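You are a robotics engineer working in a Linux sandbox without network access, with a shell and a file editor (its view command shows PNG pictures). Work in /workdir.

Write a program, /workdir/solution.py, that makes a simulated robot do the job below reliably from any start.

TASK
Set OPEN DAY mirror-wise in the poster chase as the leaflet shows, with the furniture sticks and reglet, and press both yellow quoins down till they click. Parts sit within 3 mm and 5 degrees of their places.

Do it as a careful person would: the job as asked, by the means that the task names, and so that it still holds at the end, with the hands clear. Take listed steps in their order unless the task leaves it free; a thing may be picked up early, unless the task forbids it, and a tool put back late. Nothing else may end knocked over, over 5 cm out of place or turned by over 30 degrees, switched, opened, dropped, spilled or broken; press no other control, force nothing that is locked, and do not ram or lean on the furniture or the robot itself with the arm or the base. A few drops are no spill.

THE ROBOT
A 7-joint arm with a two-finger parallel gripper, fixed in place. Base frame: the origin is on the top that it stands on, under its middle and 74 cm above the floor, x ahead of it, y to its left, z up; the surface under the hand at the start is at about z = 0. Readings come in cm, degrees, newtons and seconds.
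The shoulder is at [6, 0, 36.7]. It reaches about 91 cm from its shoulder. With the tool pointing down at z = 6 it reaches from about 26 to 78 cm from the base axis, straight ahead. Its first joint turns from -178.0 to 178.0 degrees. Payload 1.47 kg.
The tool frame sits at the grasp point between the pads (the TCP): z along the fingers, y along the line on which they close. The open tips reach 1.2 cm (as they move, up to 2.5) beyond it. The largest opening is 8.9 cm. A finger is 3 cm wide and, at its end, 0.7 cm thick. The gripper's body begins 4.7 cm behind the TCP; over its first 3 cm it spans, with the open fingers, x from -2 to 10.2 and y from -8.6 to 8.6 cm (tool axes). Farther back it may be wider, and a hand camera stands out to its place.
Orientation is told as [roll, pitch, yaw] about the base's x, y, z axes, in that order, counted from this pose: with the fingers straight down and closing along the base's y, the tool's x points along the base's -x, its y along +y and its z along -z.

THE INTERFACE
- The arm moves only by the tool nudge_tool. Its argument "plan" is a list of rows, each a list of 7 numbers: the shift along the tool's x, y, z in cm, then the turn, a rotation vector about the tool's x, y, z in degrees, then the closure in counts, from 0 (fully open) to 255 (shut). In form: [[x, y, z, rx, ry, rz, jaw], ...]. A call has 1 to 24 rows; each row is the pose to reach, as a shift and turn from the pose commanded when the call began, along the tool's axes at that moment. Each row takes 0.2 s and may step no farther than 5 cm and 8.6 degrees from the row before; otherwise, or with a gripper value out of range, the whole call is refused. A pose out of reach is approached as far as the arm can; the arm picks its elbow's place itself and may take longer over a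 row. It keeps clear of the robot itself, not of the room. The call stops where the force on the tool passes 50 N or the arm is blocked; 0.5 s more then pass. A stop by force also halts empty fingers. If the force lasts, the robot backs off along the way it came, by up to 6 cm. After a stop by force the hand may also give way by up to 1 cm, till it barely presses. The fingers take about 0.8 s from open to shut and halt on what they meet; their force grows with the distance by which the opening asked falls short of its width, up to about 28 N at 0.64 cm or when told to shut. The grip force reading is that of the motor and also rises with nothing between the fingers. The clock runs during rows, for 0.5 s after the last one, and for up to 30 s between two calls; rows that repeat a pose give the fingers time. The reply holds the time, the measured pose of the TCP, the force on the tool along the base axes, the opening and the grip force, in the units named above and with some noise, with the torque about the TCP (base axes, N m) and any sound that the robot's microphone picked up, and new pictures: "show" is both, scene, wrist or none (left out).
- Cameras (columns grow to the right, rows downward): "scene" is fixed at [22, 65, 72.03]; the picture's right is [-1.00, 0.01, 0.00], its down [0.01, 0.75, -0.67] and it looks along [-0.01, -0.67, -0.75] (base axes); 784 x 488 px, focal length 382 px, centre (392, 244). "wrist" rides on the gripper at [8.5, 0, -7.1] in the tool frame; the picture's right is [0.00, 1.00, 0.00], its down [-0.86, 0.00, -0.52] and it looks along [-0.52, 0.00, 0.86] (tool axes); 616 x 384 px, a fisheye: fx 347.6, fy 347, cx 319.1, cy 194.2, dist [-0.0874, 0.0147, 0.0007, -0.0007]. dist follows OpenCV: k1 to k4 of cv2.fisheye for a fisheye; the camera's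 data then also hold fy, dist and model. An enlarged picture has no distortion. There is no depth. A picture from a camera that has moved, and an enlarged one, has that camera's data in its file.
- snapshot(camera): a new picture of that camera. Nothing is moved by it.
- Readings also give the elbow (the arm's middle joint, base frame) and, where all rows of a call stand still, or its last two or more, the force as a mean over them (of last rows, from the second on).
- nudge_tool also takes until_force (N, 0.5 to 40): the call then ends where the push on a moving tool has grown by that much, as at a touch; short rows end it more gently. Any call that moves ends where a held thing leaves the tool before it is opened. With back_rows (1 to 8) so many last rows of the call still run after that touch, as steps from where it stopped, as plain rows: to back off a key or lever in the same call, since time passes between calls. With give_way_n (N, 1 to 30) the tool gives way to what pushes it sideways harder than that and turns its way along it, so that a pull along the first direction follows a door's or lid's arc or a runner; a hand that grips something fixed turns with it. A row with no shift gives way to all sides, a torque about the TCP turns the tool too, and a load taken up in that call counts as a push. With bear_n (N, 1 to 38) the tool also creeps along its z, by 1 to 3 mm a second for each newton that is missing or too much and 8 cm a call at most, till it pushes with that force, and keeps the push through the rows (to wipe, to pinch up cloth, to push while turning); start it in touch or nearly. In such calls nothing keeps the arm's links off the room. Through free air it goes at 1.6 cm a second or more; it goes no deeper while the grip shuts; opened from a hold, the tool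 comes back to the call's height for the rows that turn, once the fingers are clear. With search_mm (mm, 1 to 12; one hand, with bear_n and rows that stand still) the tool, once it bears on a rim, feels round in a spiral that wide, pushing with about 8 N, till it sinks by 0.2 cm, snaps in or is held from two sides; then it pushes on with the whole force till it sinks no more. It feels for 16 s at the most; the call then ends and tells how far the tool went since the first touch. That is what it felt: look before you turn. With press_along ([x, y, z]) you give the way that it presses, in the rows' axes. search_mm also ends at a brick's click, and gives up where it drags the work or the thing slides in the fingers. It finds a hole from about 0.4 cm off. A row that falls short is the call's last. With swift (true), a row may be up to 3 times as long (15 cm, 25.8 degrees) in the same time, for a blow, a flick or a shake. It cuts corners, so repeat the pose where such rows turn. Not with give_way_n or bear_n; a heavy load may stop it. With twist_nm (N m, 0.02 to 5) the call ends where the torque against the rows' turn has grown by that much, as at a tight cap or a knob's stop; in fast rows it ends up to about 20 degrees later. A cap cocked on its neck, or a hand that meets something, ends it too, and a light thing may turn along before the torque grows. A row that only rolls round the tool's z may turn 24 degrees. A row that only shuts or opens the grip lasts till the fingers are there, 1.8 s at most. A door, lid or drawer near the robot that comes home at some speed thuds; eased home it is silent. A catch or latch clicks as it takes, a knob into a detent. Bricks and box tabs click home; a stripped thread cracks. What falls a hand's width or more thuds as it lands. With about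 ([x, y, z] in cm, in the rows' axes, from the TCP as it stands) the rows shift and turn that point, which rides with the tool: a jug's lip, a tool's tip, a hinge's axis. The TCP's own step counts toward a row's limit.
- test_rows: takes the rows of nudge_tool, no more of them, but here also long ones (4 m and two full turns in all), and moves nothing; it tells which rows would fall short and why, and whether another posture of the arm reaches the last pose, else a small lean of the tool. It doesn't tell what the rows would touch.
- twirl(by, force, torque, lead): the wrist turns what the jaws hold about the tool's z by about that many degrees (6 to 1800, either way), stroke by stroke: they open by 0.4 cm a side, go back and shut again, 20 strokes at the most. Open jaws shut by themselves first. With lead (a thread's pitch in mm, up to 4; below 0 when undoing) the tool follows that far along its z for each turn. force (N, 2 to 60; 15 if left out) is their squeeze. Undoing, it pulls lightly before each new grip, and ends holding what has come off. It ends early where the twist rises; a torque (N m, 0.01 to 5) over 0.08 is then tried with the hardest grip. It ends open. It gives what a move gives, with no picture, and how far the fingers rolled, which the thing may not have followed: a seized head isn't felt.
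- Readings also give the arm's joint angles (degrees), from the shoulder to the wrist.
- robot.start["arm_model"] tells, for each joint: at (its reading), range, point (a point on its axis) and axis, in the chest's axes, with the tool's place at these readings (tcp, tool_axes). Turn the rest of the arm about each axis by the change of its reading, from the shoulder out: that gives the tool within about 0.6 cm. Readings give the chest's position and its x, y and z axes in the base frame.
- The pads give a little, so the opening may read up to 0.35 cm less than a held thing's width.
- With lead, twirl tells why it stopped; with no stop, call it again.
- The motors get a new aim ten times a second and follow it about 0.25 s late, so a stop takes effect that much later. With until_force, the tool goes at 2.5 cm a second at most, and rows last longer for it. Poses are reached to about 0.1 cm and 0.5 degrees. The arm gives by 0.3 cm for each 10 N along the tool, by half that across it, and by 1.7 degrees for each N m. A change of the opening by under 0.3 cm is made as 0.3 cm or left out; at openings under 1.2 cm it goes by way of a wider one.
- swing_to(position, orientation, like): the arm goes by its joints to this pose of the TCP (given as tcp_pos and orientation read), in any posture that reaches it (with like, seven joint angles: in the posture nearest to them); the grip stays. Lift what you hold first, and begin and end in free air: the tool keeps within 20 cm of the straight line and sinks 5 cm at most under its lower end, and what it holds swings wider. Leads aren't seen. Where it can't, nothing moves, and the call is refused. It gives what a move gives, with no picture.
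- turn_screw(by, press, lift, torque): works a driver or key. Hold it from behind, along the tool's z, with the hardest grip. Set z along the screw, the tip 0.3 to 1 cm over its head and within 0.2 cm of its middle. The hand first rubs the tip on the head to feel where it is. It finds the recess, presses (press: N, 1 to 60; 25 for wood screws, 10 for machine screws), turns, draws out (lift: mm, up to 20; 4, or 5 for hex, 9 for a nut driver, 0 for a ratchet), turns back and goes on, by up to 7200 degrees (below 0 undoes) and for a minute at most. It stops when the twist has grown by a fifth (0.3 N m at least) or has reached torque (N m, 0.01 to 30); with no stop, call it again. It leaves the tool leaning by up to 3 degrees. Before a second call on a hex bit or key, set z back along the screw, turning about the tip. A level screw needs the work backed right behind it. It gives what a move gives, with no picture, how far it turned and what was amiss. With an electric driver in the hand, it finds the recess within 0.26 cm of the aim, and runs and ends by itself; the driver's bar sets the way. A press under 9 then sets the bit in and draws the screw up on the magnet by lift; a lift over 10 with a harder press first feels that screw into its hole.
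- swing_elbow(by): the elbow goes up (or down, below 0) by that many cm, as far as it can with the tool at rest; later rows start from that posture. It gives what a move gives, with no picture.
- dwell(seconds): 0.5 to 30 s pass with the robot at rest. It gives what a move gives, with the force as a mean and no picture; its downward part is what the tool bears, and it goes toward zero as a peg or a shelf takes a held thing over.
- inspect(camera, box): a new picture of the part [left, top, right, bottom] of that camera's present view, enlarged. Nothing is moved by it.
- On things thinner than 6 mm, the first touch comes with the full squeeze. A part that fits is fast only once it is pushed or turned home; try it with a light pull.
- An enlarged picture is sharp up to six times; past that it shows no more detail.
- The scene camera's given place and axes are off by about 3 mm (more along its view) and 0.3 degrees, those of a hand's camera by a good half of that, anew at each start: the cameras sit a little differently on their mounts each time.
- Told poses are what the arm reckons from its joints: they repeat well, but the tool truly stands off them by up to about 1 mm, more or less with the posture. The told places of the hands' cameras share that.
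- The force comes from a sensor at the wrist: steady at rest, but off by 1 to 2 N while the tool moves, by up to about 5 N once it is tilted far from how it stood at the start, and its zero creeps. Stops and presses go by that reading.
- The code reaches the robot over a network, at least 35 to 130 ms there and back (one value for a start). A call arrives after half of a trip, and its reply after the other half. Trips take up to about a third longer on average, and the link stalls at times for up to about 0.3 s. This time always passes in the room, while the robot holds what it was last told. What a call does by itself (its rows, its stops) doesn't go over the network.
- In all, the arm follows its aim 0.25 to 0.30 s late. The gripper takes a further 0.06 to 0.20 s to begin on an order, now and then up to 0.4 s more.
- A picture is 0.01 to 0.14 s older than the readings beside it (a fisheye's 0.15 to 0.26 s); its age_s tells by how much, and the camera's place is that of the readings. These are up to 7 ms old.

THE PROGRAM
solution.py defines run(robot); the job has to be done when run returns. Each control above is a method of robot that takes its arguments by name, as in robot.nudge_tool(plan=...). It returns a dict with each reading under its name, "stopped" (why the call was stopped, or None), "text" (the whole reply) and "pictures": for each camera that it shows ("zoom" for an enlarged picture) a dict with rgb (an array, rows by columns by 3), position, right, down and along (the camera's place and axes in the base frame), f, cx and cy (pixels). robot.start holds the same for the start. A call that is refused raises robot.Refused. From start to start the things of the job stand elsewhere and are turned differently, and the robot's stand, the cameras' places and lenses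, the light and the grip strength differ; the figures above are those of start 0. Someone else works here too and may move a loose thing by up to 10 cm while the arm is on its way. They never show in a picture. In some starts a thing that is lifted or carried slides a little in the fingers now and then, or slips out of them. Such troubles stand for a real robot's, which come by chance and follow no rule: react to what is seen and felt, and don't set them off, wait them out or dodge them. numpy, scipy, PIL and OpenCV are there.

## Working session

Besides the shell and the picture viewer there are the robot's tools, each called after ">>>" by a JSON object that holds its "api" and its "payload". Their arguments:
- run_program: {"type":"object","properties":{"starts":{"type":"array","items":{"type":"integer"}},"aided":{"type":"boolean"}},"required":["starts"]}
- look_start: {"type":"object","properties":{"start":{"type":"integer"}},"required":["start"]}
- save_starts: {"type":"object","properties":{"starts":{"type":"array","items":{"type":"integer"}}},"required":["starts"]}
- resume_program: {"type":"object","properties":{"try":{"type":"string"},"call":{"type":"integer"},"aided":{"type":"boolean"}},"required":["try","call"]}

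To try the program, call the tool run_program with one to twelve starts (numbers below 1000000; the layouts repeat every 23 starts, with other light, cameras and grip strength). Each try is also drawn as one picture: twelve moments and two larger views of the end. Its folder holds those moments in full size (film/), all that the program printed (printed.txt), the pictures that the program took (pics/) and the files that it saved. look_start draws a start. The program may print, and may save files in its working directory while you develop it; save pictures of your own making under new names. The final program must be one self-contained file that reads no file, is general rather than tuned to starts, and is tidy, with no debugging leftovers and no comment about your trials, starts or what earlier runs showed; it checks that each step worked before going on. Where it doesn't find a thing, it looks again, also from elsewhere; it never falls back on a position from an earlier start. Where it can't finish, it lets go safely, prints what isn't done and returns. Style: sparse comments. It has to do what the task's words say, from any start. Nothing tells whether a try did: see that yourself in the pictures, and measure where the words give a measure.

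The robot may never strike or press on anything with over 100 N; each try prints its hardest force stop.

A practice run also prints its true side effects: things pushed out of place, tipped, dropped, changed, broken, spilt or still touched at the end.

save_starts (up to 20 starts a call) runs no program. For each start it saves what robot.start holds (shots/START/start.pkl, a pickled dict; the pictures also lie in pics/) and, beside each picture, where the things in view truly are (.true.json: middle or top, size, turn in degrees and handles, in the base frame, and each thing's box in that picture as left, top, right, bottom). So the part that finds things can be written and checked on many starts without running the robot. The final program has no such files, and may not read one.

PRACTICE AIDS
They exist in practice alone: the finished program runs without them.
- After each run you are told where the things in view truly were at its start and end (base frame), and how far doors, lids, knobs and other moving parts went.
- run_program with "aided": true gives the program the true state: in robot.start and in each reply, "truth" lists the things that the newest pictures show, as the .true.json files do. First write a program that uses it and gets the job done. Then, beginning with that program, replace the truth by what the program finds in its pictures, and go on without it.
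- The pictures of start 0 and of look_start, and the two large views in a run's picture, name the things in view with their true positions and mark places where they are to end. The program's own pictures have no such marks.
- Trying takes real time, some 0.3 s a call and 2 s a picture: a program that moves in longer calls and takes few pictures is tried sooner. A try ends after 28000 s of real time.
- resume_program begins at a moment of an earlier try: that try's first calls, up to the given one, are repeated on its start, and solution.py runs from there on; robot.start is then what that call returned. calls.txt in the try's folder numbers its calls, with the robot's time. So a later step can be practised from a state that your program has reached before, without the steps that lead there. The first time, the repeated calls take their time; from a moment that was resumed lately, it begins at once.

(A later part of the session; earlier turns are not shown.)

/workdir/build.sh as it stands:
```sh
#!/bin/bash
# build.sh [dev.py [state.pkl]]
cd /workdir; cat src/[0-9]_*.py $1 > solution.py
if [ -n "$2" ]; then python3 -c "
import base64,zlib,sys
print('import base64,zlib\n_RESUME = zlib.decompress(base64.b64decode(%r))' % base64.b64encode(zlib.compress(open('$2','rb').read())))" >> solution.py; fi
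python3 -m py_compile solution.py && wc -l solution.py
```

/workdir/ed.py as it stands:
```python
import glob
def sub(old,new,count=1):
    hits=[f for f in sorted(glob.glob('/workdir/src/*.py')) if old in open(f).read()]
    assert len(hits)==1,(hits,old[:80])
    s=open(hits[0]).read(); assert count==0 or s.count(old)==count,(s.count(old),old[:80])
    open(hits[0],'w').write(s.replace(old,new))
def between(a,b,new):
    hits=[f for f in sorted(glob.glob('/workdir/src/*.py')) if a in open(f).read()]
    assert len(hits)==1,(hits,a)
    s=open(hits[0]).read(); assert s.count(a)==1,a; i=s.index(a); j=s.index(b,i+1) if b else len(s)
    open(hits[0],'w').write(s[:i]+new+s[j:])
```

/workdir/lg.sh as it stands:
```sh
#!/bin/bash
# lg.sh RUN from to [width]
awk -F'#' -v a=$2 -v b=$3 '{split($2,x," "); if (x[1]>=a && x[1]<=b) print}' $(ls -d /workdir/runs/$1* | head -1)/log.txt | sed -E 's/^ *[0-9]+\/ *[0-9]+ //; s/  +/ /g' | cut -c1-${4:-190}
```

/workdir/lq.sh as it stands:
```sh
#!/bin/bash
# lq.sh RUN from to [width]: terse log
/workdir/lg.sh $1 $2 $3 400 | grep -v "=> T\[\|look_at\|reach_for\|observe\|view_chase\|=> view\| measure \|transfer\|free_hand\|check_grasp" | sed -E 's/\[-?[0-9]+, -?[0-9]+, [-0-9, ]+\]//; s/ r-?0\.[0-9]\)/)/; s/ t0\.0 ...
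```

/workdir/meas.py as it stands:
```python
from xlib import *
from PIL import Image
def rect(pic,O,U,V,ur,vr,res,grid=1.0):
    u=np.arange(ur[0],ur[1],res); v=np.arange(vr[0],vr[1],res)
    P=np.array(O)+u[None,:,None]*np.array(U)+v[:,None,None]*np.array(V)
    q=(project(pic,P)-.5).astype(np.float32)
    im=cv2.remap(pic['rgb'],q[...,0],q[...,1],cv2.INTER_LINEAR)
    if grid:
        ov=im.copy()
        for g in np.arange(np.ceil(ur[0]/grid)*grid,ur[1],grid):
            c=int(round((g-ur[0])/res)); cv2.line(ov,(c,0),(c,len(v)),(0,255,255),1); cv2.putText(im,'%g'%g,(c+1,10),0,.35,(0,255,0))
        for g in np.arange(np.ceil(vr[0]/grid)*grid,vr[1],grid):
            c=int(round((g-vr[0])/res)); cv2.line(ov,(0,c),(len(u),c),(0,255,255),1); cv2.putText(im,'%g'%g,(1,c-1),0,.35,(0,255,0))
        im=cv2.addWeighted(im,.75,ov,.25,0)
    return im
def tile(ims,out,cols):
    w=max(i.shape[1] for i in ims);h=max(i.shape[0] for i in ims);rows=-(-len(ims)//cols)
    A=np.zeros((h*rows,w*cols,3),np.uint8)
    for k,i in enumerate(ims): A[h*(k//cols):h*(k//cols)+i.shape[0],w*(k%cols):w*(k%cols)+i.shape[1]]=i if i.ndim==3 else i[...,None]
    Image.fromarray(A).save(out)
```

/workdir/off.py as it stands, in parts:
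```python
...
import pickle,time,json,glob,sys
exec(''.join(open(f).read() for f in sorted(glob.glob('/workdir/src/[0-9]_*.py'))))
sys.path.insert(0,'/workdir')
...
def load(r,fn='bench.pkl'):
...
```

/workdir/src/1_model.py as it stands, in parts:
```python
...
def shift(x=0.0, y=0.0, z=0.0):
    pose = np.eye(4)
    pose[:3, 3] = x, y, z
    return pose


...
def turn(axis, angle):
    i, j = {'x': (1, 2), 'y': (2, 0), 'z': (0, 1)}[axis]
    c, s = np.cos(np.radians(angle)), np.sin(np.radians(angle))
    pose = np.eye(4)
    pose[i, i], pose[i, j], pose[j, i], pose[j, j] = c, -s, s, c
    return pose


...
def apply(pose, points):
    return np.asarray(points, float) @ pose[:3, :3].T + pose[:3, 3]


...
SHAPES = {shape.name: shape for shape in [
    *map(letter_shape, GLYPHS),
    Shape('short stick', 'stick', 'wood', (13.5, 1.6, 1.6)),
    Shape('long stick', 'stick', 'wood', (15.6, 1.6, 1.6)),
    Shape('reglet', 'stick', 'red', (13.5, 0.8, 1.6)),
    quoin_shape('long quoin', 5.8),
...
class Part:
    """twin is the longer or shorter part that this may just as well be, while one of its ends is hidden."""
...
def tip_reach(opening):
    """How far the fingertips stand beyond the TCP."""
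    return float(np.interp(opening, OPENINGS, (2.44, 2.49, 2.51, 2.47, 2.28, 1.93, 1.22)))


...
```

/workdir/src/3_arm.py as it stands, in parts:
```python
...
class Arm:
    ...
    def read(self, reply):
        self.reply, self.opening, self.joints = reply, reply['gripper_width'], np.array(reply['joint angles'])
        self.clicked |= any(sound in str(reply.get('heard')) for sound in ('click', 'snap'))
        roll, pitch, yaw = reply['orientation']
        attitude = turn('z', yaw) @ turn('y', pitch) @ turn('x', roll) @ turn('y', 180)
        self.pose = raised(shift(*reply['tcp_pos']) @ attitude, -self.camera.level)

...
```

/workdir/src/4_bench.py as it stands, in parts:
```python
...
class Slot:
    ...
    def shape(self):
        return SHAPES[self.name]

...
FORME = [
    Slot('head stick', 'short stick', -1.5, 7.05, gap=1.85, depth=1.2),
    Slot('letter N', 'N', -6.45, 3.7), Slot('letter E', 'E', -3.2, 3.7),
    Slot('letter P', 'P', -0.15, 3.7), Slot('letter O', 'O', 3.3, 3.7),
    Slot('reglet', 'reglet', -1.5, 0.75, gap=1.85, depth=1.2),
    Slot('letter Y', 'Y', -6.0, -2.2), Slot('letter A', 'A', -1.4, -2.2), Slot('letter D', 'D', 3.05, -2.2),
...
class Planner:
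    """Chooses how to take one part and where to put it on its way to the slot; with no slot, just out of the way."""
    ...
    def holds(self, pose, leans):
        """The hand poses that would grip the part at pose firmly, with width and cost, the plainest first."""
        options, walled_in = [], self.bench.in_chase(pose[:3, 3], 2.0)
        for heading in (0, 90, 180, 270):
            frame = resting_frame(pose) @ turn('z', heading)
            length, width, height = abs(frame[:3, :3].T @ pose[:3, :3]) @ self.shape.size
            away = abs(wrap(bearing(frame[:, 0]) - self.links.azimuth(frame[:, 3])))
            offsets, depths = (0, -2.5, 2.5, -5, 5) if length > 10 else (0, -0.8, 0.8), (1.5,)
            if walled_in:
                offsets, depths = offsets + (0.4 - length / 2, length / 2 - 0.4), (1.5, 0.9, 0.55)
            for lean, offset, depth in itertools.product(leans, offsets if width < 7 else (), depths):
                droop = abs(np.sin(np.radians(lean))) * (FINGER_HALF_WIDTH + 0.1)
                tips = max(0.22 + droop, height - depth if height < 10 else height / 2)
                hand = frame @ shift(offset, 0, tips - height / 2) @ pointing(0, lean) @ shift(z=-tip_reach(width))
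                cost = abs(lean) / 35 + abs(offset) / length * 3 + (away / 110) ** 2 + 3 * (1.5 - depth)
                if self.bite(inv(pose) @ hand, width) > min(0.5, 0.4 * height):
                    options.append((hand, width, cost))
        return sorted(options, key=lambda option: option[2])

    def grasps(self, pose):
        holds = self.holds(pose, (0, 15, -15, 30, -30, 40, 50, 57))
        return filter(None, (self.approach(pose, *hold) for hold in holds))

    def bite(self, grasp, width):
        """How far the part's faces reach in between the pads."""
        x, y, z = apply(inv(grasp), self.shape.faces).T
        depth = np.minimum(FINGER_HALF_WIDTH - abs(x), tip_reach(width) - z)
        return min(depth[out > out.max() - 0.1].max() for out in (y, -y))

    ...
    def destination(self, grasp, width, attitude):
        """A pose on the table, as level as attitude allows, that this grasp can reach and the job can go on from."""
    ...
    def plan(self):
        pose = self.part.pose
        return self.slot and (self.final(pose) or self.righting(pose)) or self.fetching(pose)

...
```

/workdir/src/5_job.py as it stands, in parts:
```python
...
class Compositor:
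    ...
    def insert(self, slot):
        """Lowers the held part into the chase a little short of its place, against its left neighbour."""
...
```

```bash
cd /workdir && cat > e1.py <<'EOF'
import sys; sys.path.insert(0,'/workdir')
from ed import *
sub('''            offsets, depths = (0, -2.5, 2.5, -5, 5) if length > 10 else (0, -0.8, 0.8), (1.5,)
            if walled_in:
                offsets, depths = offsets + (0.4 - length / 2, length / 2 - 0.4), (1.5, 0.9, 0.55)
            for lean, offset, depth in itertools.product(leans, offsets if width < 7 else (), depths):
''','''            offsets, depths, plumb = (0, -2.5, 2.5, -5, 5) if length > 10 else (0, -0.8, 0.8), (1.5,), ()
            if walled_in:
                offsets, depths = offsets + (0.4 - length / 2, length / 2 - 0.4), (1.5, 0.9, 0.55, 0.35, 0.15)
                plumb = (-np.degrees(np.arcsin(frame[2, 0])),) * (0 in leans)
            for lean, offset, depth in itertools.product(leans + plumb, offsets if width < 7 else (), depths):
''')
EOF
python3 e1.py; cat > t_q.py <<'EOF'
exec(open('off.py').read().split("if __name")[0])
c=load('031_start17','trouble724.pkl'); b=c.bench
b.loose=[p for p in b.loose if p.shape.name!='short quoin']
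for z,t in ((2.0,110),(2.1,110),(2.3,110),(2.1,70),(2.1,135),(2.2,45),(1.9,22),(1.6,12),(2.2,165)):
    p=Part(SHAPES['short quoin'],b.chase@shift(7.45,0,z)@turn('z',90)@turn('x',t)); b.loose.append(p); t0=time.time()
    try:
        T=Planner(c.arm,b,p,FORME[-1]).plan(); h=inv(b.chase)@T.pick
        print(z,t,'tips',apply(h,[0,0,tip_reach(T.width)]),'axis',h[:3,2],'w',T.width,'cost %.1f'%T.cost,'bite %.2f'%Planner(c.arm,b,p).bite(T.grasp,T.width),'%.0fs'%(time.time()-t0))
    except Trouble as e: print(z,t,e,'%.0fs'%(time.time()-t0))
    b.loose.remove(p)
EOF
OMP_NUM_THREADS=1 python3 t_q.py
```

```text
2.0 110 tips [ 7.49 -0.    2.11] axis [-0.  0. -1.] w 4.200000000000006 cost 0.6 bite 0.57 4s
2.1 110 tips [ 7.49 -0.    2.21] axis [-0.  0. -1.] w 4.200000000000006 cost 0.6 bite 0.57 4s
2.3 110 tips [7.44 0.   2.29] axis [-0.09  0.   -1.  ] w 4.200000000000006 cost 0.4 bite 0.70 4s
2.1 70 tips [7.41 0.   2.21] axis [-0.  0. -1.] w 4.200000000000006 cost 0.6 bite 0.79 5s
2.1 135 there is no room to take the short quoin 7s
2.2 45 tips [ 6.86 -0.    2.74] axis [-0.26  0.   -0.97] w 4.200000000000006 cost 2.7 bite 0.83 4s
1.9 22 tips [ 7.27 -0.    2.13] axis [-0.  0. -1.] w 4.2000000000000055 cost 3.0 bite 0.98 1s
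1.6 12 tips [7.31 0.   2.14] axis [-0.  0. -1.] w 4.2000000000000055 cost 3.8 bite 0.62 2s
2.2 165 there is no room to take the short quoin 1s
```

```bash
cd /workdir && cat > e1.py <<'EOF'
import sys; sys.path.insert(0,'/workdir')
from ed import *
sub('(1.5, 0.9, 0.55, 0.35, 0.15)','np.linspace(1.5, 0.1, 8)')
sub('''                if self.bite(inv(pose) @ hand, width) > min(0.5, 0.4 * height):''','''                if self.bite(inv(pose) @ hand, width) > min(0.35 if walled_in else 0.5, 0.4 * height):''')
EOF
python3 e1.py; OMP_NUM_THREADS=1 python3 t_q.py; ./lq.sh 031_start55 589 640 | grep -v "swing\|nudge\|dwell\|fit " | cut -c1-170 | head -40
```

```text
2.0 110 tips [ 7.49 -0.    2.11] axis [-0.  0. -1.] w 4.200000000000006 cost 0.6 bite 0.57 6s
2.1 110 tips [ 7.49 -0.    2.21] axis [-0.  0. -1.] w 4.200000000000006 cost 0.6 bite 0.57 6s
2.3 110 tips [7.44 0.   2.29] axis [-0.09  0.   -1.  ] w 4.200000000000006 cost 0.4 bite 0.70 7s
2.1 70 tips [7.41 0.   2.21] axis [-0.  0. -1.] w 4.200000000000006 cost 0.6 bite 0.79 8s
2.1 135 there is no room to take the short quoin 14s
2.2 45 tips [ 6.86 -0.    2.74] axis [-0.26  0.   -0.97] w 4.200000000000006 cost 2.7 bite 0.83 10s
1.9 22 tips [ 7.27 -0.    2.13] axis [-0.  0. -1.] w 4.2000000000000055 cost 3.0 bite 0.98 1s
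1.6 12 tips [7.56 0.   2.14] axis [-0.  0. -1.] w 4.2000000000000055 cost 3.3 bite 0.62 2s
2.2 165 tips [7.46 0.   2.15] axis [ 0.  0. -1.] w 4.2000000000000055 cost 1.6 bite 0.42 8s
#589 locate [view145 view146 view147] long quoin [56.21 2.88 9.88] 9
#589 locate => [0.73 long quoinH(56.05,3.18,2.20 h86.8 l-12.7 r10.2)]
#589 look_round [56.21 2.88 9.88]
#591 advance 
#591 pick long quoinH(56.05,3.18,2.20 h86.8 l-12.7 r10.2) long quoin
#591 !! TROUBLE there is no room to take the long quoin
#591 slide long quoinH(56.05,3.18,2.20 h86.8 l-12.7 r10.2)
#591 !! TROUBLE there is no way to get at the long quoin
#591 recover 
#592 find_chase 
#594 look_round [56.43 3.25 28. ]
#596 study long quoin [49.02 4.93 -0. ] 11
#602 locate [view151 view152 view153] long quoin [49.02 4.93 -0. ] 11
#602 locate => [0.75 long quoinH(55.96,3.28,2.77 h-96.9 l15.0 r8.4)]
#602 advance 
#602 pick long quoinH(55.96,3.28,2.77 h-96.9 l15.0 r8.4) long quoin
#604 sight long quoinH(55.96,3.28,2.77 h-96.9 l15.0 r8.4)
#606 sight long quoinH(56.02,3.19,2.24 h-94.6 l14.5 r8.8)
#608 sight long quoinH(56.10,3.19,2.26 h-95.3 l14.6 r8.7)
#612 lift H(56.27,0.56,4.92 h84.6 l0.6 r-8.6) 4.08
#613 put_down H(42.00,24.00,1.05 h-146.3) 1.30
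#617 release 2.40
#619 review 
#619 misplaced 0.24
#619 find_chase -45
#622 recognise view157 [42.03 3.45 1.2 ] => [[0.23 short stick P(41.28,3.30,1.20 y90.0)]]
#622 recognise view157 [45.34 -1.53 1.55] => [[0.72 N P(45.31,-1.55,1.55 y90.1)]]
#622 recognise view157 [45.37 1.72 1.55] => [[0.84 E P(45.32,1.73,1.55 y89.0)] [0.50 E P(45.27,0.76,1.55 y-90.7)]]
#622 recognise view157 [45.39 4.77 1.55] => [[0.80 P P(45.35,4.81,1.55 y88.8)] [0.39 P P(44.10,5.59,1.55 y-152.5)]]
#622 recognise view157 [45.42 8.22 1.55] => [[0.75 O P(45.36,8.29,1.55 y89.2)]]
#622 recognise view157 [48.33 3.39 1.2 ] => [[0.17 reglet P(48.03,3.39,1.20 y93.0)]]
#622 recognise view157 [51.24 -1.13 1.55] => [[0.86 Y P(51.25,-1.13,1.55 y89.4)] [0.42 Y P(51.75,-1.00,1.55 y-59.7)]]
#622 recognise view157 [51.28 3.47 1.55] => [[0.92 A P(51.27,3.51,1.55 y89.4)] [0.45 A P(50.92,3.63,1.55 y-129.0)]]
#622 recognise view157 [51.32 7.92 1.55] => [[0.84 D P(51.32,7.99,1.55 y89.7)] [0.47 D P(51.24,8.07,1.55 y-93.2)]]
#622 recognise view157 [54.63 3.34 1.2 ] => [[0.83 short stick P(54.66,3.30,1.20 y89.3)]]
#622 recognise view157 [49.15 10.94 1.2 ] => [[0.85 long stick P(49.05,11.12,1.20 y0.0)]]
#622 misplaced => []
#622 advance 
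#622 pick long quoinH(42.00,24.00,1.05 h-146.3) long quoin
#624 sight long quoinH(42.00,24.00,1.05 h-146.3)
```

```bash
cd /workdir && cat > t_q2.py <<'EOF'
exec(open('off.py').read().split("if __name")[0])
c=load('031_start17','trouble724.pkl'); b=c.bench
b.loose=[p for p in b.loose if p.shape.name!='short quoin']
for z,t in ((2.1,135),(2.1,130),(2.1,140),(2.3,140),(2.3,150)):
    p=Part(SHAPES['short quoin'],b.chase@shift(7.45,0,z)@turn('z',90)@turn('x',t)); b.loose.append(p)
    P=Planner(c.arm,b,p,FORME[-1]); G=list(itertools.islice(P.grasps(p.pose),10))
    print(z,t,len(G))
    for T in G[:10:3]:
        h=inv(b.chase)@T.pick; print('   tips',apply(h,[0,0,tip_reach(T.width)]),'axis',h[:3,2],'w %.1f'%T.width,'cost %.1f'%T.cost,P.destination(T.grasp,T.width,p.pose) is not None)
    b.loose.remove(p)
EOF
OMP_NUM_THREADS=1 python3 t_q2.py
```

```text
2.1 135 8
   tips [8.41 0.   2.14] axis [-0.  0. -1.] w 4.2 cost 2.2 False
   tips [8.41 0.   2.14] axis [-0.  0. -1.] w 4.2 cost 4.0 False
   tips [8.41 0.   2.14] axis [-0.  0. -1.] w 4.2 cost 5.8 False
2.1 130 8
   tips [ 8.33 -0.    2.14] axis [-0.  0. -1.] w 4.2 cost 2.1 False
   tips [ 8.33 -0.    2.14] axis [-0.  0. -1.] w 4.2 cost 3.9 False
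   tips [ 8.33 -0.    2.14] axis [-0.  0. -1.] w 4.2 cost 5.7 False
2.1 140 10
   tips [7.32 0.   2.25] axis [ 0.  0. -1.] w 4.2 cost 1.1 True
   tips [7.12 0.   2.49] axis [-0.29  0.   -0.96] w 4.2 cost 1.7 True
   tips [7.2 0.  2.4] axis [-0.17  0.   -0.98] w 4.2 cost 2.0 True
   tips [ 7.32 -0.    2.25] axis [-0.  0. -1.] w 4.2 cost 2.3 True
2.3 140 10
   tips [7.32 0.   2.45] axis [ 0.  0. -1.] w 4.2 cost 1.1 True
   tips [7.66 0.   2.44] axis [ 0.17  0.   -0.98] w 4.2 cost 1.4 True
   tips [7.13 0.   2.29] axis [-0.  0. -1.] w 4.2 cost 1.7 True
   tips [7.   0.   2.44] axis [-0.17  0.   -0.98] w 4.2 cost 2.0 True
2.3 150 10
   tips [7.47 0.   2.27] axis [ 0.  0. -1.] w 4.2 cost 0.9 True
   tips [7.25 0.   2.64] axis [-0.34  0.   -0.94] w 4.2 cost 1.6 True
   tips [7.68 0.   2.4 ] axis [-0.  0. -1.] w 4.2 cost 1.4 True
   tips [7.46 0.   2.27] axis [-0.  0. -1.] w 4.2 cost 1.5 True
```

```bash
cd /workdir && rm -rf src_v032 && cp -r src src_v032 && ./build.sh && awk 'length>120' solution.py; python3 -m pyflakes solution.py 2>&1 | head; grep -c "FAKE\|pickle\|open(" solution.py; df -h /workdir | tail -1
```

```text
2181 solution.py
python3.13: No module named pyflakes
0
/dev/vda        252G  4.4G   77G   6% /
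```

>>> {"api": "run_program", "payload": {"starts": [51,53,54,57,58,59,60,64,68,69]}}

```text
start 51: the program ran to its end; ended at 853 s after 566 calls; force stops 0; side effects: none; picture: runs/032_start51/film.png
truly, at the start (base frame, cm): poster chase middle [49.9, 5.5, 1.0], turned 0.0 degrees; letter o block middle [36.5, 24.2, 1.2], turned 142.0 degrees; letter p block middle [24.0, -2.3, 1.2], turned -94.0 degrees; letter e block middle [60.1, -10.3, 1.2], turned -96.0 degrees; letter n block middle [67.0, -1.4, 1.2], turned -69.0 degrees; letter d block middle [20.7, 21.9, 1.2], turned 149.0 degrees; letter a block middle [32.8, -5.1, 1.2], turned 42.0 degrees; letter y block middle [44.6, 27.0, 1.2], turned 30.0 degrees; short furniture stick middle [83.5, -10.7, 0.8], turned 164.0 degrees; short furniture stick middle [56.1, 21.4, 0.8], turned -156.0 degrees; thin reglet middle [68.9, 24.6, 0.8], turned 59.0 degrees; long furniture stick middle [71.0, 13.0, 0.8], turned 12.0 degrees; long quoin middle [69.5, -8.2, 0.6], turned -148.0 degrees; short quoin middle [83.5, 2.2, 0.6], turned -69.0 degrees; letter v block middle [15.6, -3.5, 1.2], turned 2.0 degrees
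truly, at the end (base frame, cm): poster chase middle [49.9, 5.5, 1.0], turned 0.0 degrees; letter o block middle [53.2, 9.2, 1.6], turned -180.0 degrees; letter p block middle [49.7, 9.2, 1.6], turned 0.0 degrees; letter e block middle [46.7, 9.2, 1.6], turned 0.0 degrees; letter n block middle [43.4, 9.2, 1.6], turned 0.0 degrees; letter d block middle [53.0, 3.3, 1.6], turned 0.0 degrees; letter a block middle [48.5, 3.3, 1.6], turned 0.0 degrees; letter y block middle [43.9, 3.2, 1.6], turned 0.0 degrees; short furniture stick middle [48.4, -0.1, 1.2], turned 0.0 degrees; short furniture stick middle [48.3, 12.5, 1.2], turned -180.0 degrees; thin reglet middle [48.4, 6.2, 1.2], turned 0.0 degrees; long furniture stick middle [55.9, 5.5, 1.2], turned 90.0 degrees; long quoin middle [48.4, -1.7, 1.5], turned -180.0 degrees; short quoin middle [57.5, 5.5, 1.5], turned 0.0 degrees; letter b block middle [32.0, 14.1, 1.2], turned 4.0 degrees; leaflet middle [51.6, 43.4, 13.3], turned -1.0 degrees
stopped in row 1: the held thing left the tool; the commanded pose is now the measured one; looking again
OPEN DAY is set and locked

start 53: the program ran to its end; ended at 923 s after 604 calls; force stops 0; side effects: none; picture: runs/032_start53/film.png
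truly, at the start (base frame, cm): poster chase middle [40.5, 14.5, 1.0], turned 179.0 degrees; letter o block middle [74.0, 8.2, 1.2], turned 143.0 degrees; letter p block middle [84.5, 22.7, 1.2], turned 172.0 degrees; letter e block middle [65.5, 20.5, 1.2], turned -28.0 degrees; letter n block middle [53.8, -2.0, 1.2], turned 80.0 degrees; letter d block middle [84.1, 4.9, 1.2], turned -141.0 degrees; letter a block middle [45.4, 29.4, 1.2], turned -99.0 degrees; letter y block middle [57.2, 21.6, 1.2], turned 170.0 degrees; short furniture stick middle [19.9, 16.0, 0.8], turned -127.0 degrees; short furniture stick middle [25.8, -5.1, 0.8], turned -65.0 degrees; thin reglet middle [42.1, -3.2, 0.8], turned -149.0 degrees; long furniture stick middle [19.4, -0.9, 0.8], turned 88.0 degrees; long quoin middle [10.7, 25.3, 0.6], turned -74.0 degrees; short quoin middle [26.5, 30.9, 0.6], turned -42.0 degrees; letter b block middle [58.0, 5.9, 1.2], turned -176.0 degrees; leaflet middle [41.0, -23.4, 13.3], turned 180.0 degrees
truly, at the end (base frame, cm): poster chase middle [40.5, 14.5, 1.0], turned 179.0 degrees; letter o block middle [37.1, 10.9, 1.6], turned 179.0 degrees; letter p block middle [40.6, 10.8, 1.6], turned 179.0 degrees; letter e block middle [43.6, 10.8, 1.6], turned 179.0 degrees; letter n block middle [46.9, 10.7, 1.6], turned 179.0 degrees; letter d block middle [37.5, 16.8, 1.6], turned 179.0 degrees; letter a block middle [42.0, 16.7, 1.6], turned 179.0 degrees; letter y block middle [46.6, 16.6, 1.6], turned 179.0 degrees; short furniture stick middle [42.2, 20.1, 1.2], turned 179.0 degrees; short furniture stick middle [41.9, 7.5, 1.2], turned -1.0 degrees; thin reglet middle [42.0, 13.8, 1.2], turned 179.0 degrees; long furniture stick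 middle [34.5, 14.7, 1.2], turned 89.0 degrees; long quoin middle [42.2, 21.7, 1.5], turned -1.0 degrees; short quoin middle [32.9, 14.7, 1.5], turned 179.0 degrees; letter b block middle [58.0, 5.9, 1.2], turned -176.0 degrees; leaflet middle [41.0, -23.4, 13.3], turned 180.0 degrees
truly, parts that move: proof press carriage slides from 0 (shut) to 600 (open) mm: 0 at the start, 0 to 0 on the way, 0 at the end; proof press roller turns from 0 (shut) to 360 (open) degrees: 0 at the start, 0 to 0 on the way, 0 at the end
the N is not where it was; looking again
OPEN DAY is set and locked

start 54: the program ran to its end; ended at 755 s after 520 calls; force stops 0; side effects: none; picture: runs/032_start54/film.png
truly, at the start (base frame, cm): poster chase middle [36.4, -36.2, 1.0], turned 48.0 degrees; letter o block middle [26.6, -7.2, 1.2], turned -137.0 degrees; letter p block middle [19.4, 2.1, 1.2], turned -161.0 degrees; letter e block middle [32.1, 2.9, 1.2], turned 96.0 degrees; letter n block middle [17.4, -30.4, 1.2], turned 42.0 degrees; letter d block middle [51.4, -18.4, 1.2], turned 135.0 degrees; letter a block middle [21.6, -20.7, 1.2], turned 0.0 degrees; letter y block middle [43.0, -4.4, 1.2], turned 129.0 degrees; short furniture stick middle [51.4, -49.1, 0.8], turned 143.0 degrees; short furniture stick middle [56.0, -46.1, 0.8], turned -45.0 degrees; thin reglet middle [61.5, -28.5, 0.8], turned 16.0 degrees; long furniture stick middle [64.1, -39.3, 0.8], turned 69.0 degrees; long quoin middle [58.5, -61.0, 0.6], turned 161.0 degrees; short quoin middle [46.9, -55.2, 0.6], turned -109.0 degrees; letter v block middle [8.6, -13.5, 1.2], turned -43.0 degrees
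truly, at the end (base frame, cm): poster chase middle [36.4, -36.2, 1.0], turned 48.0 degrees; letter o block middle [35.8, -31.3, 1.6], turned 48.0 degrees; letter p block middle [33.5, -33.8, 1.6], turned 48.0 degrees; letter e block middle [31.5, -36.1, 1.6], turned 48.0 degrees; letter n block middle [29.3, -38.6, 1.6], turned 48.0 degrees; letter d block middle [40.1, -35.4, 1.6], turned 48.0 degrees; letter a block middle [37.1, -38.7, 1.6], turned 48.0 degrees; letter y block middle [34.1, -42.1, 1.6], turned 48.0 degrees; short furniture stick middle [30.1, -32.7, 1.2], turned 48.0 degrees; short furniture stick middle [39.6, -41.1, 1.2], turned -132.0 degrees; thin reglet middle [34.8, -36.8, 1.2], turned -132.0 degrees; long furniture stick middle [40.4, -31.7, 1.2], turned 138.0 degrees; long quoin middle [40.8, -42.1, 1.5], turned 48.0 degrees; short quoin middle [41.4, -30.5, 1.5], turned 48.0 degrees; letter b block middle [32.6, -12.6, 1.2], turned -41.0 degrees; letter v block middle [8.6, -13.5, 1.2], turned -43.0 degrees
OPEN DAY is set and locked

start 57: the program ran to its end; ended at 1062 s after 696 calls; force stops 0; side effects: none; picture: runs/032_start57/film.png
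truly, at the start (base frame, cm): poster chase middle [41.0, 24.0, 1.0], turned 180.0 degrees; letter o block middle [62.6, 29.1, 1.2], turned 25.0 degrees; letter p block middle [75.2, 22.0, 1.2], turned 46.0 degrees; letter e block middle [72.1, 3.9, 1.2], turned -146.0 degrees; letter n block middle [42.6, 3.1, 1.2], turned 87.0 degrees; letter d block middle [55.1, 39.9, 1.2], turned -110.0 degrees; letter a block middle [19.2, 30.3, 1.2], turned 30.0 degrees; letter y block middle [43.1, 41.7, 1.2], turned 157.0 degrees; short furniture stick middle [27.3, 30.2, 0.8], turned 90.0 degrees; short furniture stick middle [21.5, 14.9, 0.8], turned 169.0 degrees; thin reglet middle [13.0, 24.7, 0.8], turned 180.0 degrees; long furniture stick middle [29.3, 6.6, 0.8], turned -177.0 degrees; long quoin middle [20.1, 39.5, 0.6], turned -140.0 degrees; short quoin middle [7.8, 33.8, 0.6], turned -130.0 degrees; leaflet middle [48.2, -13.3, 13.3], turned 179.0 degrees; letter b block middle [58.0, 15.9, 1.2], turned -176.0 degrees
truly, at the end (base frame, cm): poster chase middle [41.0, 24.0, 1.0], turned 180.0 degrees; letter o block middle [37.7, 20.3, 1.6], turned 0.0 degrees; letter p block middle [41.1, 20.3, 1.6], turned 180.0 degrees; letter e block middle [44.2, 20.3, 1.6], turned 180.0 degrees; letter n block middle [47.5, 20.3, 1.6], turned 0.0 degrees; letter d block middle [37.9, 26.2, 1.6], turned 180.0 degrees; letter a block middle [42.4, 26.2, 1.6], turned 180.0 degrees; letter y block middle [47.0, 26.2, 1.6], turned 180.0 degrees; short furniture stick middle [42.5, 16.9, 1.2], turned 0.0 degrees; short furniture stick middle [42.5, 29.6, 1.2], turned 180.0 degrees; thin reglet middle [42.5, 23.2, 1.2], turned 180.0 degrees; long furniture stick middle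 [34.9, 23.9, 1.2], turned -90.0 degrees; long quoin middle [42.5, 31.2, 1.5], turned 0.0 degrees; short quoin middle [33.4, 24.0, 1.5], turned 180.0 degrees; letter b block middle [58.0, 15.9, 1.2], turned -176.0 degrees; leaflet middle [48.2, -13.3, 13.3], turned 179.0 degrees
truly, parts that move: proof press carriage slides from 0 (shut) to 600 (open) mm: 0 at the start, 0 to 0 on the way, 0 at the end; proof press roller turns from 0 (shut) to 360 (open) degrees: 0 at the start, 0 to 0 on the way, 0 at the end
stopped in row 4: the held thing left the tool; the commanded pose is now the measured one; looking again
stopped in row 5: the held thing left the tool; the commanded pose is now the measured one; looking again
the held thing left the tool; the commanded pose is now the measured one; looking again
the held thing left the tool; the commanded pose is now the measured one; looking again
the side stick does not lie flat; looking again
the held thing left the tool; the commanded pose is now the measured one; looking again
OPEN DAY is set and locked

start 58: the program ran to its end; ended at 872 s after 583 calls; force stops 0; side effects: none; picture: runs/032_start58/film.png
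truly, at the start (base frame, cm): poster chase middle [45.1, 20.1, 1.0], turned 176.0 degrees; letter o block middle [87.0, 2.4, 1.2], turned 127.0 degrees; letter p block middle [77.7, 20.0, 1.2], turned 55.0 degrees; letter e block middle [61.7, 27.9, 1.2], turned 98.0 degrees; letter n block middle [43.2, 36.2, 1.2], turned -154.0 degrees; letter d block middle [69.3, 23.6, 1.2], turned 110.0 degrees; letter a block middle [57.1, 2.7, 1.2], turned -171.0 degrees; letter y block middle [77.7, -0.8, 1.2], turned -163.0 degrees; short furniture stick middle [21.2, 15.8, 0.8], turned -175.0 degrees; short furniture stick middle [32.2, 35.2, 0.8], turned 172.0 degrees; thin reglet middle [41.6, 0.8, 0.8], turned 172.0 degrees; long furniture stick middle [20.4, 11.3, 0.8], turned 178.0 degrees; long quoin middle [26.3, 23.1, 0.6], turned -31.0 degrees; short quoin middle [10.8, 27.9, 0.6], turned -27.0 degrees
truly, at the end (base frame, cm): poster chase middle [45.2, 20.1, 1.0], turned 176.0 degrees; letter o block middle [41.6, 16.6, 1.6], turned 176.0 degrees; letter p block middle [45.0, 16.4, 1.6], turned 176.0 degrees; letter e block middle [48.1, 16.2, 1.6], turned 176.0 degrees; letter n block middle [51.3, 16.0, 1.6], turned 176.0 degrees; letter d block middle [42.2, 22.5, 1.6], turned 176.0 degrees; letter a block middle [46.7, 22.2, 1.6], turned 176.0 degrees; letter y block middle [51.3, 21.9, 1.6], turned 176.0 degrees; short furniture stick middle [47.0, 25.6, 1.2], turned 176.0 degrees; short furniture stick middle [46.1, 13.0, 1.2], turned 176.0 degrees; thin reglet middle [46.6, 19.3, 1.2], turned 176.0 degrees; long furniture stick middle [39.1, 20.5, 1.2], turned -94.0 degrees; long quoin middle [47.1, 27.2, 1.5], turned -4.0 degrees; short quoin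 middle [37.6, 20.6, 1.5], turned -4.0 degrees; letter b block middle [63.0, 10.9, 1.2], turned -176.0 degrees; leaflet middle [52.1, -17.5, 13.3], turned -178.0 degrees
truly, parts that move: proof press carriage slides from 0 (shut) to 600 (open) mm: 0 at the start, 0 to 0 on the way, 0 at the end; proof press roller turns from 0 (shut) to 360 (open) degrees: 0 at the start, 0 to 0 on the way, 0 at the end
the N is not where it was; looking again
OPEN DAY is set and locked

start 59: the program ran to its end; ended at 863 s after 589 calls; force stops 0; side effects: none; picture: runs/032_start59/film.png
truly, at the start (base frame, cm): poster chase middle [34.2, -32.2, 1.0], turned 137.0 degrees; letter o block middle [55.5, -65.2, 1.2], turned 85.0 degrees; letter p block middle [49.6, -49.6, 1.2], turned -36.0 degrees; letter e block middle [36.6, -63.2, 1.2], turned 168.0 degrees; letter n block middle [44.8, -56.2, 1.2], turned 11.0 degrees; letter d block middle [54.9, -37.2, 1.2], turned 90.0 degrees; letter a block middle [31.8, -10.6, 1.2], turned 146.0 degrees; letter y block middle [27.8, -56.4, 1.2], turned 75.0 degrees; short furniture stick middle [19.5, -10.7, 0.8], turned 164.0 degrees; short furniture stick middle [2.4, -24.5, 0.8], turned 33.0 degrees; thin reglet middle [18.0, 2.5, 0.8], turned -35.0 degrees; long furniture stick middle [14.8, -42.6, 0.8], turned -46.0 degrees; long quoin middle [26.9, -18.8, 0.6], turned -134.0 degrees; short quoin middle [16.5, -21.9, 0.6], turned -106.0 degrees; letter b block middle [38.1, -51.0, 1.2], turned 139.0 degrees; letter v block middle [62.2, -50.1, 1.2], turned 137.0 degrees
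truly, at the end (base frame, cm): poster chase middle [34.2, -32.2, 1.0], turned 137.0 degrees; letter o block middle [29.2, -32.7, 1.6], turned 137.0 degrees; letter p block middle [31.7, -35.0, 1.6], turned 137.0 degrees; letter e block middle [34.0, -37.1, 1.6], turned 137.0 degrees; letter n block middle [36.4, -39.3, 1.6], turned -43.0 degrees; letter d block middle [33.4, -28.5, 1.6], turned 137.0 degrees; letter a block middle [36.7, -31.5, 1.6], turned 137.0 degrees; letter y block middle [40.1, -34.7, 1.6], turned 137.0 degrees; short furniture stick middle [30.5, -38.4, 1.2], turned 137.0 degrees; short furniture stick middle [39.1, -29.2, 1.2], turned 137.0 degrees; thin reglet middle [34.7, -33.8, 1.2], turned 137.0 degrees; long furniture stick middle [29.7, -28.1, 1.2], turned -133.0 degrees; long quoin middle [40.2, -28.0, 1.5], turned -43.0 degrees; short quoin middle [28.6, -27.1, 1.5], turned -43.0 degrees; letter b block middle [38.1, -51.0, 1.2], turned 139.0 degrees; letter v block middle [62.2, -50.1, 1.2], turned 137.0 degrees
truly, parts that move: proof press carriage slides from 0 (shut) to 600 (open) mm: 0 at the start, 0 to 0 on the way, 0 at the end
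stopped in row 7: the held thing left the tool; the commanded pose is now the measured one; looking again
OPEN DAY is set and locked

start 60: the program ran to its end; ended at 902 s after 556 calls; force stops 0; side effects: none; picture: runs/032_start60/film.png
truly, at the start (base frame, cm): poster chase middle [47.4, 19.5, 1.0], turned -176.0 degrees; letter o block middle [84.2, 5.4, 1.2], turned -118.0 degrees; letter p block middle [77.4, 35.6, 1.2], turned -95.0 degrees; letter e block middle [40.7, 34.7, 1.2], turned -35.0 degrees; letter n block middle [68.8, 3.1, 1.2], turned -155.0 degrees; letter d block middle [73.4, 12.3, 1.2], turned -165.0 degrees; letter a block middle [70.0, 24.6, 1.2], turned 21.0 degrees; letter y block middle [70.1, 34.8, 1.2], turned -6.0 degrees; short furniture stick middle [51.1, 1.8, 0.8], turned 169.0 degrees; short furniture stick middle [15.9, 27.4, 0.8], turned -115.0 degrees; thin reglet middle [28.2, 32.9, 0.8], turned 110.0 degrees; long furniture stick middle [29.1, 17.2, 0.8], turned -110.0 degrees; long quoin middle [54.4, 38.8, 0.6], turned 4.0 degrees; short quoin middle [20.9, 14.5, 0.6], turned -62.0 degrees; letter b block middle [63.0, 10.9, 1.2], turned -176.0 degrees
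truly, at the end (base frame, cm): poster chase middle [47.4, 19.5, 1.0], turned -176.0 degrees; letter o block middle [44.3, 15.6, 1.6], turned 4.0 degrees; letter p block middle [47.7, 15.8, 1.6], turned -176.0 degrees; letter e block middle [50.8, 16.0, 1.6], turned -176.0 degrees; letter n block middle [54.0, 16.2, 1.6], turned -176.0 degrees; letter d block middle [44.1, 21.5, 1.6], turned -176.0 degrees; letter a block middle [48.6, 21.8, 1.6], turned -176.0 degrees; letter y block middle [53.2, 22.1, 1.6], turned -176.0 degrees; short furniture stick middle [49.3, 12.6, 1.2], turned -176.0 degrees; short furniture stick middle [48.5, 25.2, 1.2], turned -176.0 degrees; thin reglet middle [48.9, 18.9, 1.2], turned 4.0 degrees; long furniture stick middle [41.4, 19.2, 1.2], turned -86.0 degrees; long quoin middle [48.4, 26.8, 1.5], turned 4.0 degrees; short quoin middle [39.8, 19.0, 1.5], turned -176.0 degrees; letter b block middle [63.0, 10.9, 1.2], turned -176.0 degrees; leaflet middle [48.0, -15.4, 13.3], turned 179.0 degrees
truly, parts that move: proof press carriage slides from 0 (shut) to 600 (open) mm: 0 at the start, 0 to 0 on the way, 0 at the end; proof press roller turns from 0 (shut) to 360 (open) degrees: 0 at the start, 0 to 0 on the way, 0 at the end
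the O is not where it was; looking again
OPEN DAY is set and locked

start 64: the program ran to its end; ended at 890 s after 579 calls; force stops 0; side effects: none; picture: runs/032_start64/film.png
truly, at the start (base frame, cm): poster chase middle [46.9, 11.2, 1.0], turned 9.0 degrees; letter o block middle [64.3, -6.5, 1.2], turned 39.0 degrees; letter p block middle [69.4, 7.4, 1.2], turned 171.0 degrees; letter e block middle [88.1, -3.2, 1.2], turned 3.0 degrees; letter n block middle [47.0, -7.5, 1.2], turned -105.0 degrees; letter d block middle [72.1, 22.5, 1.2], turned -60.0 degrees; letter a block middle [63.3, 16.2, 1.2], turned -179.0 degrees; letter y block middle [75.8, 3.6, 1.2], turned 91.0 degrees; short furniture stick middle [25.3, 14.5, 0.8], turned 16.0 degrees; short furniture stick middle [20.7, 2.1, 0.8], turned 173.0 degrees; thin reglet middle [14.3, 23.3, 0.8], turned -4.0 degrees; long furniture stick middle [24.7, -3.3, 0.8], turned -170.0 degrees; long quoin middle [30.4, 25.4, 0.6], turned 150.0 degrees; short quoin middle [22.0, -9.0, 0.6], turned 69.0 degrees; leaflet middle [41.7, -24.6, 13.3], turned -177.0 degrees; letter b block middle [63.0, 0.9, 1.2], turned -176.0 degrees
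truly, at the end (base frame, cm): poster chase middle [46.9, 11.2, 1.0], turned 9.0 degrees; letter o block middle [49.6, 15.4, 1.6], turned 9.0 degrees; letter p block middle [46.2, 14.8, 1.6], turned 9.0 degrees; letter e block middle [43.2, 14.3, 1.6], turned 9.0 degrees; letter n block middle [40.0, 13.8, 1.6], turned -171.0 degrees; letter d block middle [50.3, 9.5, 1.6], turned 9.0 degrees; letter a block middle [45.9, 8.8, 1.6], turned 9.0 degrees; letter y block middle [41.4, 8.0, 1.6], turned 9.0 degrees; short furniture stick middle [46.3, 5.5, 1.2], turned 9.0 degrees; short furniture stick middle [44.3, 17.9, 1.2], turned -171.0 degrees; thin reglet middle [45.3, 11.7, 1.2], turned 9.0 degrees; long furniture stick middle [52.9, 12.2, 1.2], turned -81.0 degrees; long quoin middle [46.6, 3.8, 1.5], turned 9.0 degrees; short quoin middle [54.4, 12.4, 1.5], turned -171.0 degrees; letter b block middle [63.0, 0.9, 1.2], turned -176.0 degrees; leaflet middle [41.7, -24.6, 13.3], turned -177.0 degrees
truly, parts that move: proof press carriage slides from 0 (shut) to 600 (open) mm: 0 at the start, 0 to 0 on the way, 0 at the end; proof press roller turns from 0 (shut) to 360 (open) degrees: 0 at the start, 0 to 0 on the way, 0 at the end
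OPEN DAY is set and locked

start 68: the program ran to its end; ended at 1342 s after 831 calls; force stops 0; side effects: none; picture: runs/032_start68/film.png
truly, at the start (base frame, cm): poster chase middle [44.5, 19.1, 1.0], turned 179.0 degrees; letter o block middle [87.1, 6.7, 1.2], turned 102.0 degrees; letter p block middle [79.8, 20.3, 1.2], turned 46.0 degrees; letter e block middle [73.4, 13.8, 1.2], turned -7.0 degrees; letter n block middle [52.3, 34.5, 1.2], turned -16.0 degrees; letter d block middle [62.5, 22.0, 1.2], turned 154.0 degrees; letter a block middle [70.7, 30.6, 1.2], turned -69.0 degrees; letter y block middle [54.1, 3.9, 1.2], turned 142.0 degrees; short furniture stick middle [8.2, 32.7, 0.8], turned 152.0 degrees; short furniture stick middle [20.1, 24.8, 0.8], turned 178.0 degrees; thin reglet middle [33.8, 3.6, 0.8], turned -26.0 degrees; long furniture stick middle [23.0, 9.7, 0.8], turned 180.0 degrees; long quoin middle [22.5, 29.2, 0.6], turned 176.0 degrees; short quoin middle [24.6, 18.7, 0.6], turned -108.0 degrees; leaflet middle [57.1, -12.1, 13.3], turned 179.0 degrees; letter b block middle [63.0, 10.9, 1.2], turned -176.0 degrees
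truly, at the end (base frame, cm): poster chase middle [44.6, 19.1, 1.0], turned 179.0 degrees; letter o block middle [41.1, 15.5, 1.6], turned -1.0 degrees; letter p block middle [44.6, 15.4, 1.6], turned 179.0 degrees; letter e block middle [47.6, 15.3, 1.6], turned 179.0 degrees; letter n block middle [50.9, 15.3, 1.6], turned -1.0 degrees; letter d block middle [41.5, 21.4, 1.6], turned 179.0 degrees; letter a block middle [46.0, 21.3, 1.6], turned 179.0 degrees; letter y block middle [50.6, 21.2, 1.6], turned 179.0 degrees; short furniture stick middle [46.2, 24.7, 1.2], turned -1.0 degrees; short furniture stick middle [45.9, 12.0, 1.2], turned 179.0 degrees; thin reglet middle [46.0, 18.4, 1.2], turned -1.0 degrees; long furniture stick middle [38.5, 19.3, 1.2], turned -91.0 degrees; long quoin middle [46.2, 26.3, 1.5], turned -1.0 degrees; short quoin middle [37.0, 19.3, 1.5], turned 179.0 degrees; letter b block middle [62.3, 10.6, 1.2], turned -174.0 degrees; leaflet middle [57.1, -12.1, 13.3], turned 179.0 degrees
truly, parts that move: proof press carriage slides from 0 (shut) to 600 (open) mm: 0 at the start, 0 to 0 on the way, 0 at the end; proof press roller turns from 0 (shut) to 360 (open) degrees: 0 at the start, 0 to 0 on the way, 0 at the end
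the held thing left the tool; the commanded pose is now the measured one; looking again
the O does not stay in one place; looking again
the O does not stay in one place; looking again
the O is not where it was; looking again
the O is not where it was; looking again
the O is not where it was; looking again
the O does not stay in one place; looking again
the O does not stay in one place; looking again
the O does not stay in one place; looking again
the O does not stay in one place; looking again
the O is not where it was; looking again
the O is not where it was; looking again
the O does not stay in one place; looking again
the O does not stay in one place; looking again
OPEN DAY is set and locked

start 69: the program ran to its end; ended at 935 s after 620 calls; force stops 0; side effects: none; picture: runs/032_start69/film.png
truly, at the start (base frame, cm): poster chase middle [47.1, 19.1, 1.0], turned 178.0 degrees; letter o block middle [82.3, 18.5, 1.2], turned -35.0 degrees; letter p block middle [71.9, 3.2, 1.2], turned -64.0 degrees; letter e block middle [81.2, 3.4, 1.2], turned 87.0 degrees; letter n block middle [48.3, 34.2, 1.2], turned -28.0 degrees; letter d block middle [62.8, 19.4, 1.2], turned 62.0 degrees; letter a block middle [68.0, 26.9, 1.2], turned 171.0 degrees; letter y block middle [73.8, 11.0, 1.2], turned 88.0 degrees; short furniture stick middle [23.8, 28.4, 0.8], turned -7.0 degrees; short furniture stick middle [24.2, 20.2, 0.8], turned 174.0 degrees; thin reglet middle [20.4, 9.3, 0.8], turned -170.0 degrees; long furniture stick middle [34.7, 1.2, 0.8], turned 17.0 degrees; long quoin middle [26.2, 33.8, 0.6], turned -10.0 degrees; short quoin middle [9.1, 22.8, 0.6], turned 172.0 degrees; letter b block middle [63.0, 10.9, 1.2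], turned -176.0 degrees; leaflet middle [50.0, -15.3, 13.3], turned -174.0 degrees
truly, at the end (base frame, cm): poster chase middle [47.2, 19.1, 1.0], turned 178.0 degrees; letter o block middle [43.7, 15.5, 1.6], turned -2.0 degrees; letter p block middle [47.2, 15.4, 1.6], turned 178.0 degrees; letter e block middle [50.2, 15.3, 1.6], turned 178.0 degrees; letter n block middle [53.5, 15.2, 1.6], turned -2.0 degrees; letter d block middle [44.1, 21.4, 1.6], turned 178.0 degrees; letter a block middle [48.6, 21.2, 1.6], turned 178.0 degrees; letter y block middle [53.2, 21.1, 1.6], turned 178.0 degrees; short furniture stick middle [48.8, 24.6, 1.2], turned -2.0 degrees; short furniture stick middle [48.4, 12.0, 1.2], turned 178.0 degrees; thin reglet middle [48.6, 18.3, 1.2], turned 178.0 degrees; long furniture stick middle [41.1, 19.3, 1.2], turned 88.0 degrees; long quoin middle [48.9, 26.2, 1.5], turned -2.0 degrees; short quoin middle [39.6, 19.3, 1.5], turned 178.0 degrees; letter b block middle [63.0, 10.9, 1.2], turned -176.0 degrees; leaflet middle [50.0, -15.3, 13.3], turned -174.0 degrees
truly, parts that move: proof press carriage slides from 0 (shut) to 600 (open) mm: 0 at the start, 0 to 0 on the way, 0 at the end; proof press roller turns from 0 (shut) to 360 (open) degrees: 0 at the start, 0 to 0 on the way, 0 at the end
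the P is not where it was; looking again
OPEN DAY is set and locked
```

```bash
cd /workdir && cat chk.py; ls runs/032_start68 | head; ls runs/032_start68/pics | wc -l; sed -n 1,3p runs/032_start68/calls.txt | cut -c1-300; cat runs/032_start68/printed.txt | head -30 | cut -c1-200
```

```text
# chk.py RUNPREFIX: summary of dev logs
import sys,glob,re
for d in sorted(glob.glob(f'/workdir/runs/{sys.argv[1]}*')):
    L=open(d+'/log.txt').read()
    ih=[float(x) for x in re.findall(r'inhand view\d+ (\S+)',L)]
    me=[float(x) for x in re.findall(r'=> \[\[(\S+) .*\n.* measure ',L)]
    F=[max(abs(float(v)) for v in m.split(',')) for m in re.findall(r' F \[([^\]]*)\]',L)]
    print(d.split('/')[-1],'inhand',sorted(ih)[:3],'measure',sorted(me)[:6],'refused',L.count('REFUSED'),'Fmax',max(F),re.findall(r'misplaced => (.*)',L))
calls.txt
film
film.png
pics
printed.txt
solution.py
388
1 1.4 s nudge_tool
2 4.9 s swing_to
3 5.7 s nudge_tool
the held thing left the tool; the commanded pose is now the measured one; looking again
the O does not stay in one place; looking again
the O does not stay in one place; looking again
the O is not where it was; looking again
the O is not where it was; looking again
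the O is not where it was; looking again
the O does not stay in one place; looking again
the O does not stay in one place; looking again
the O does not stay in one place; looking again
the O does not stay in one place; looking again
the O is not where it was; looking again
the O is not where it was; looking again
the O does not stay in one place; looking again
the O does not stay in one place; looking again
OPEN DAY is set and locked
```

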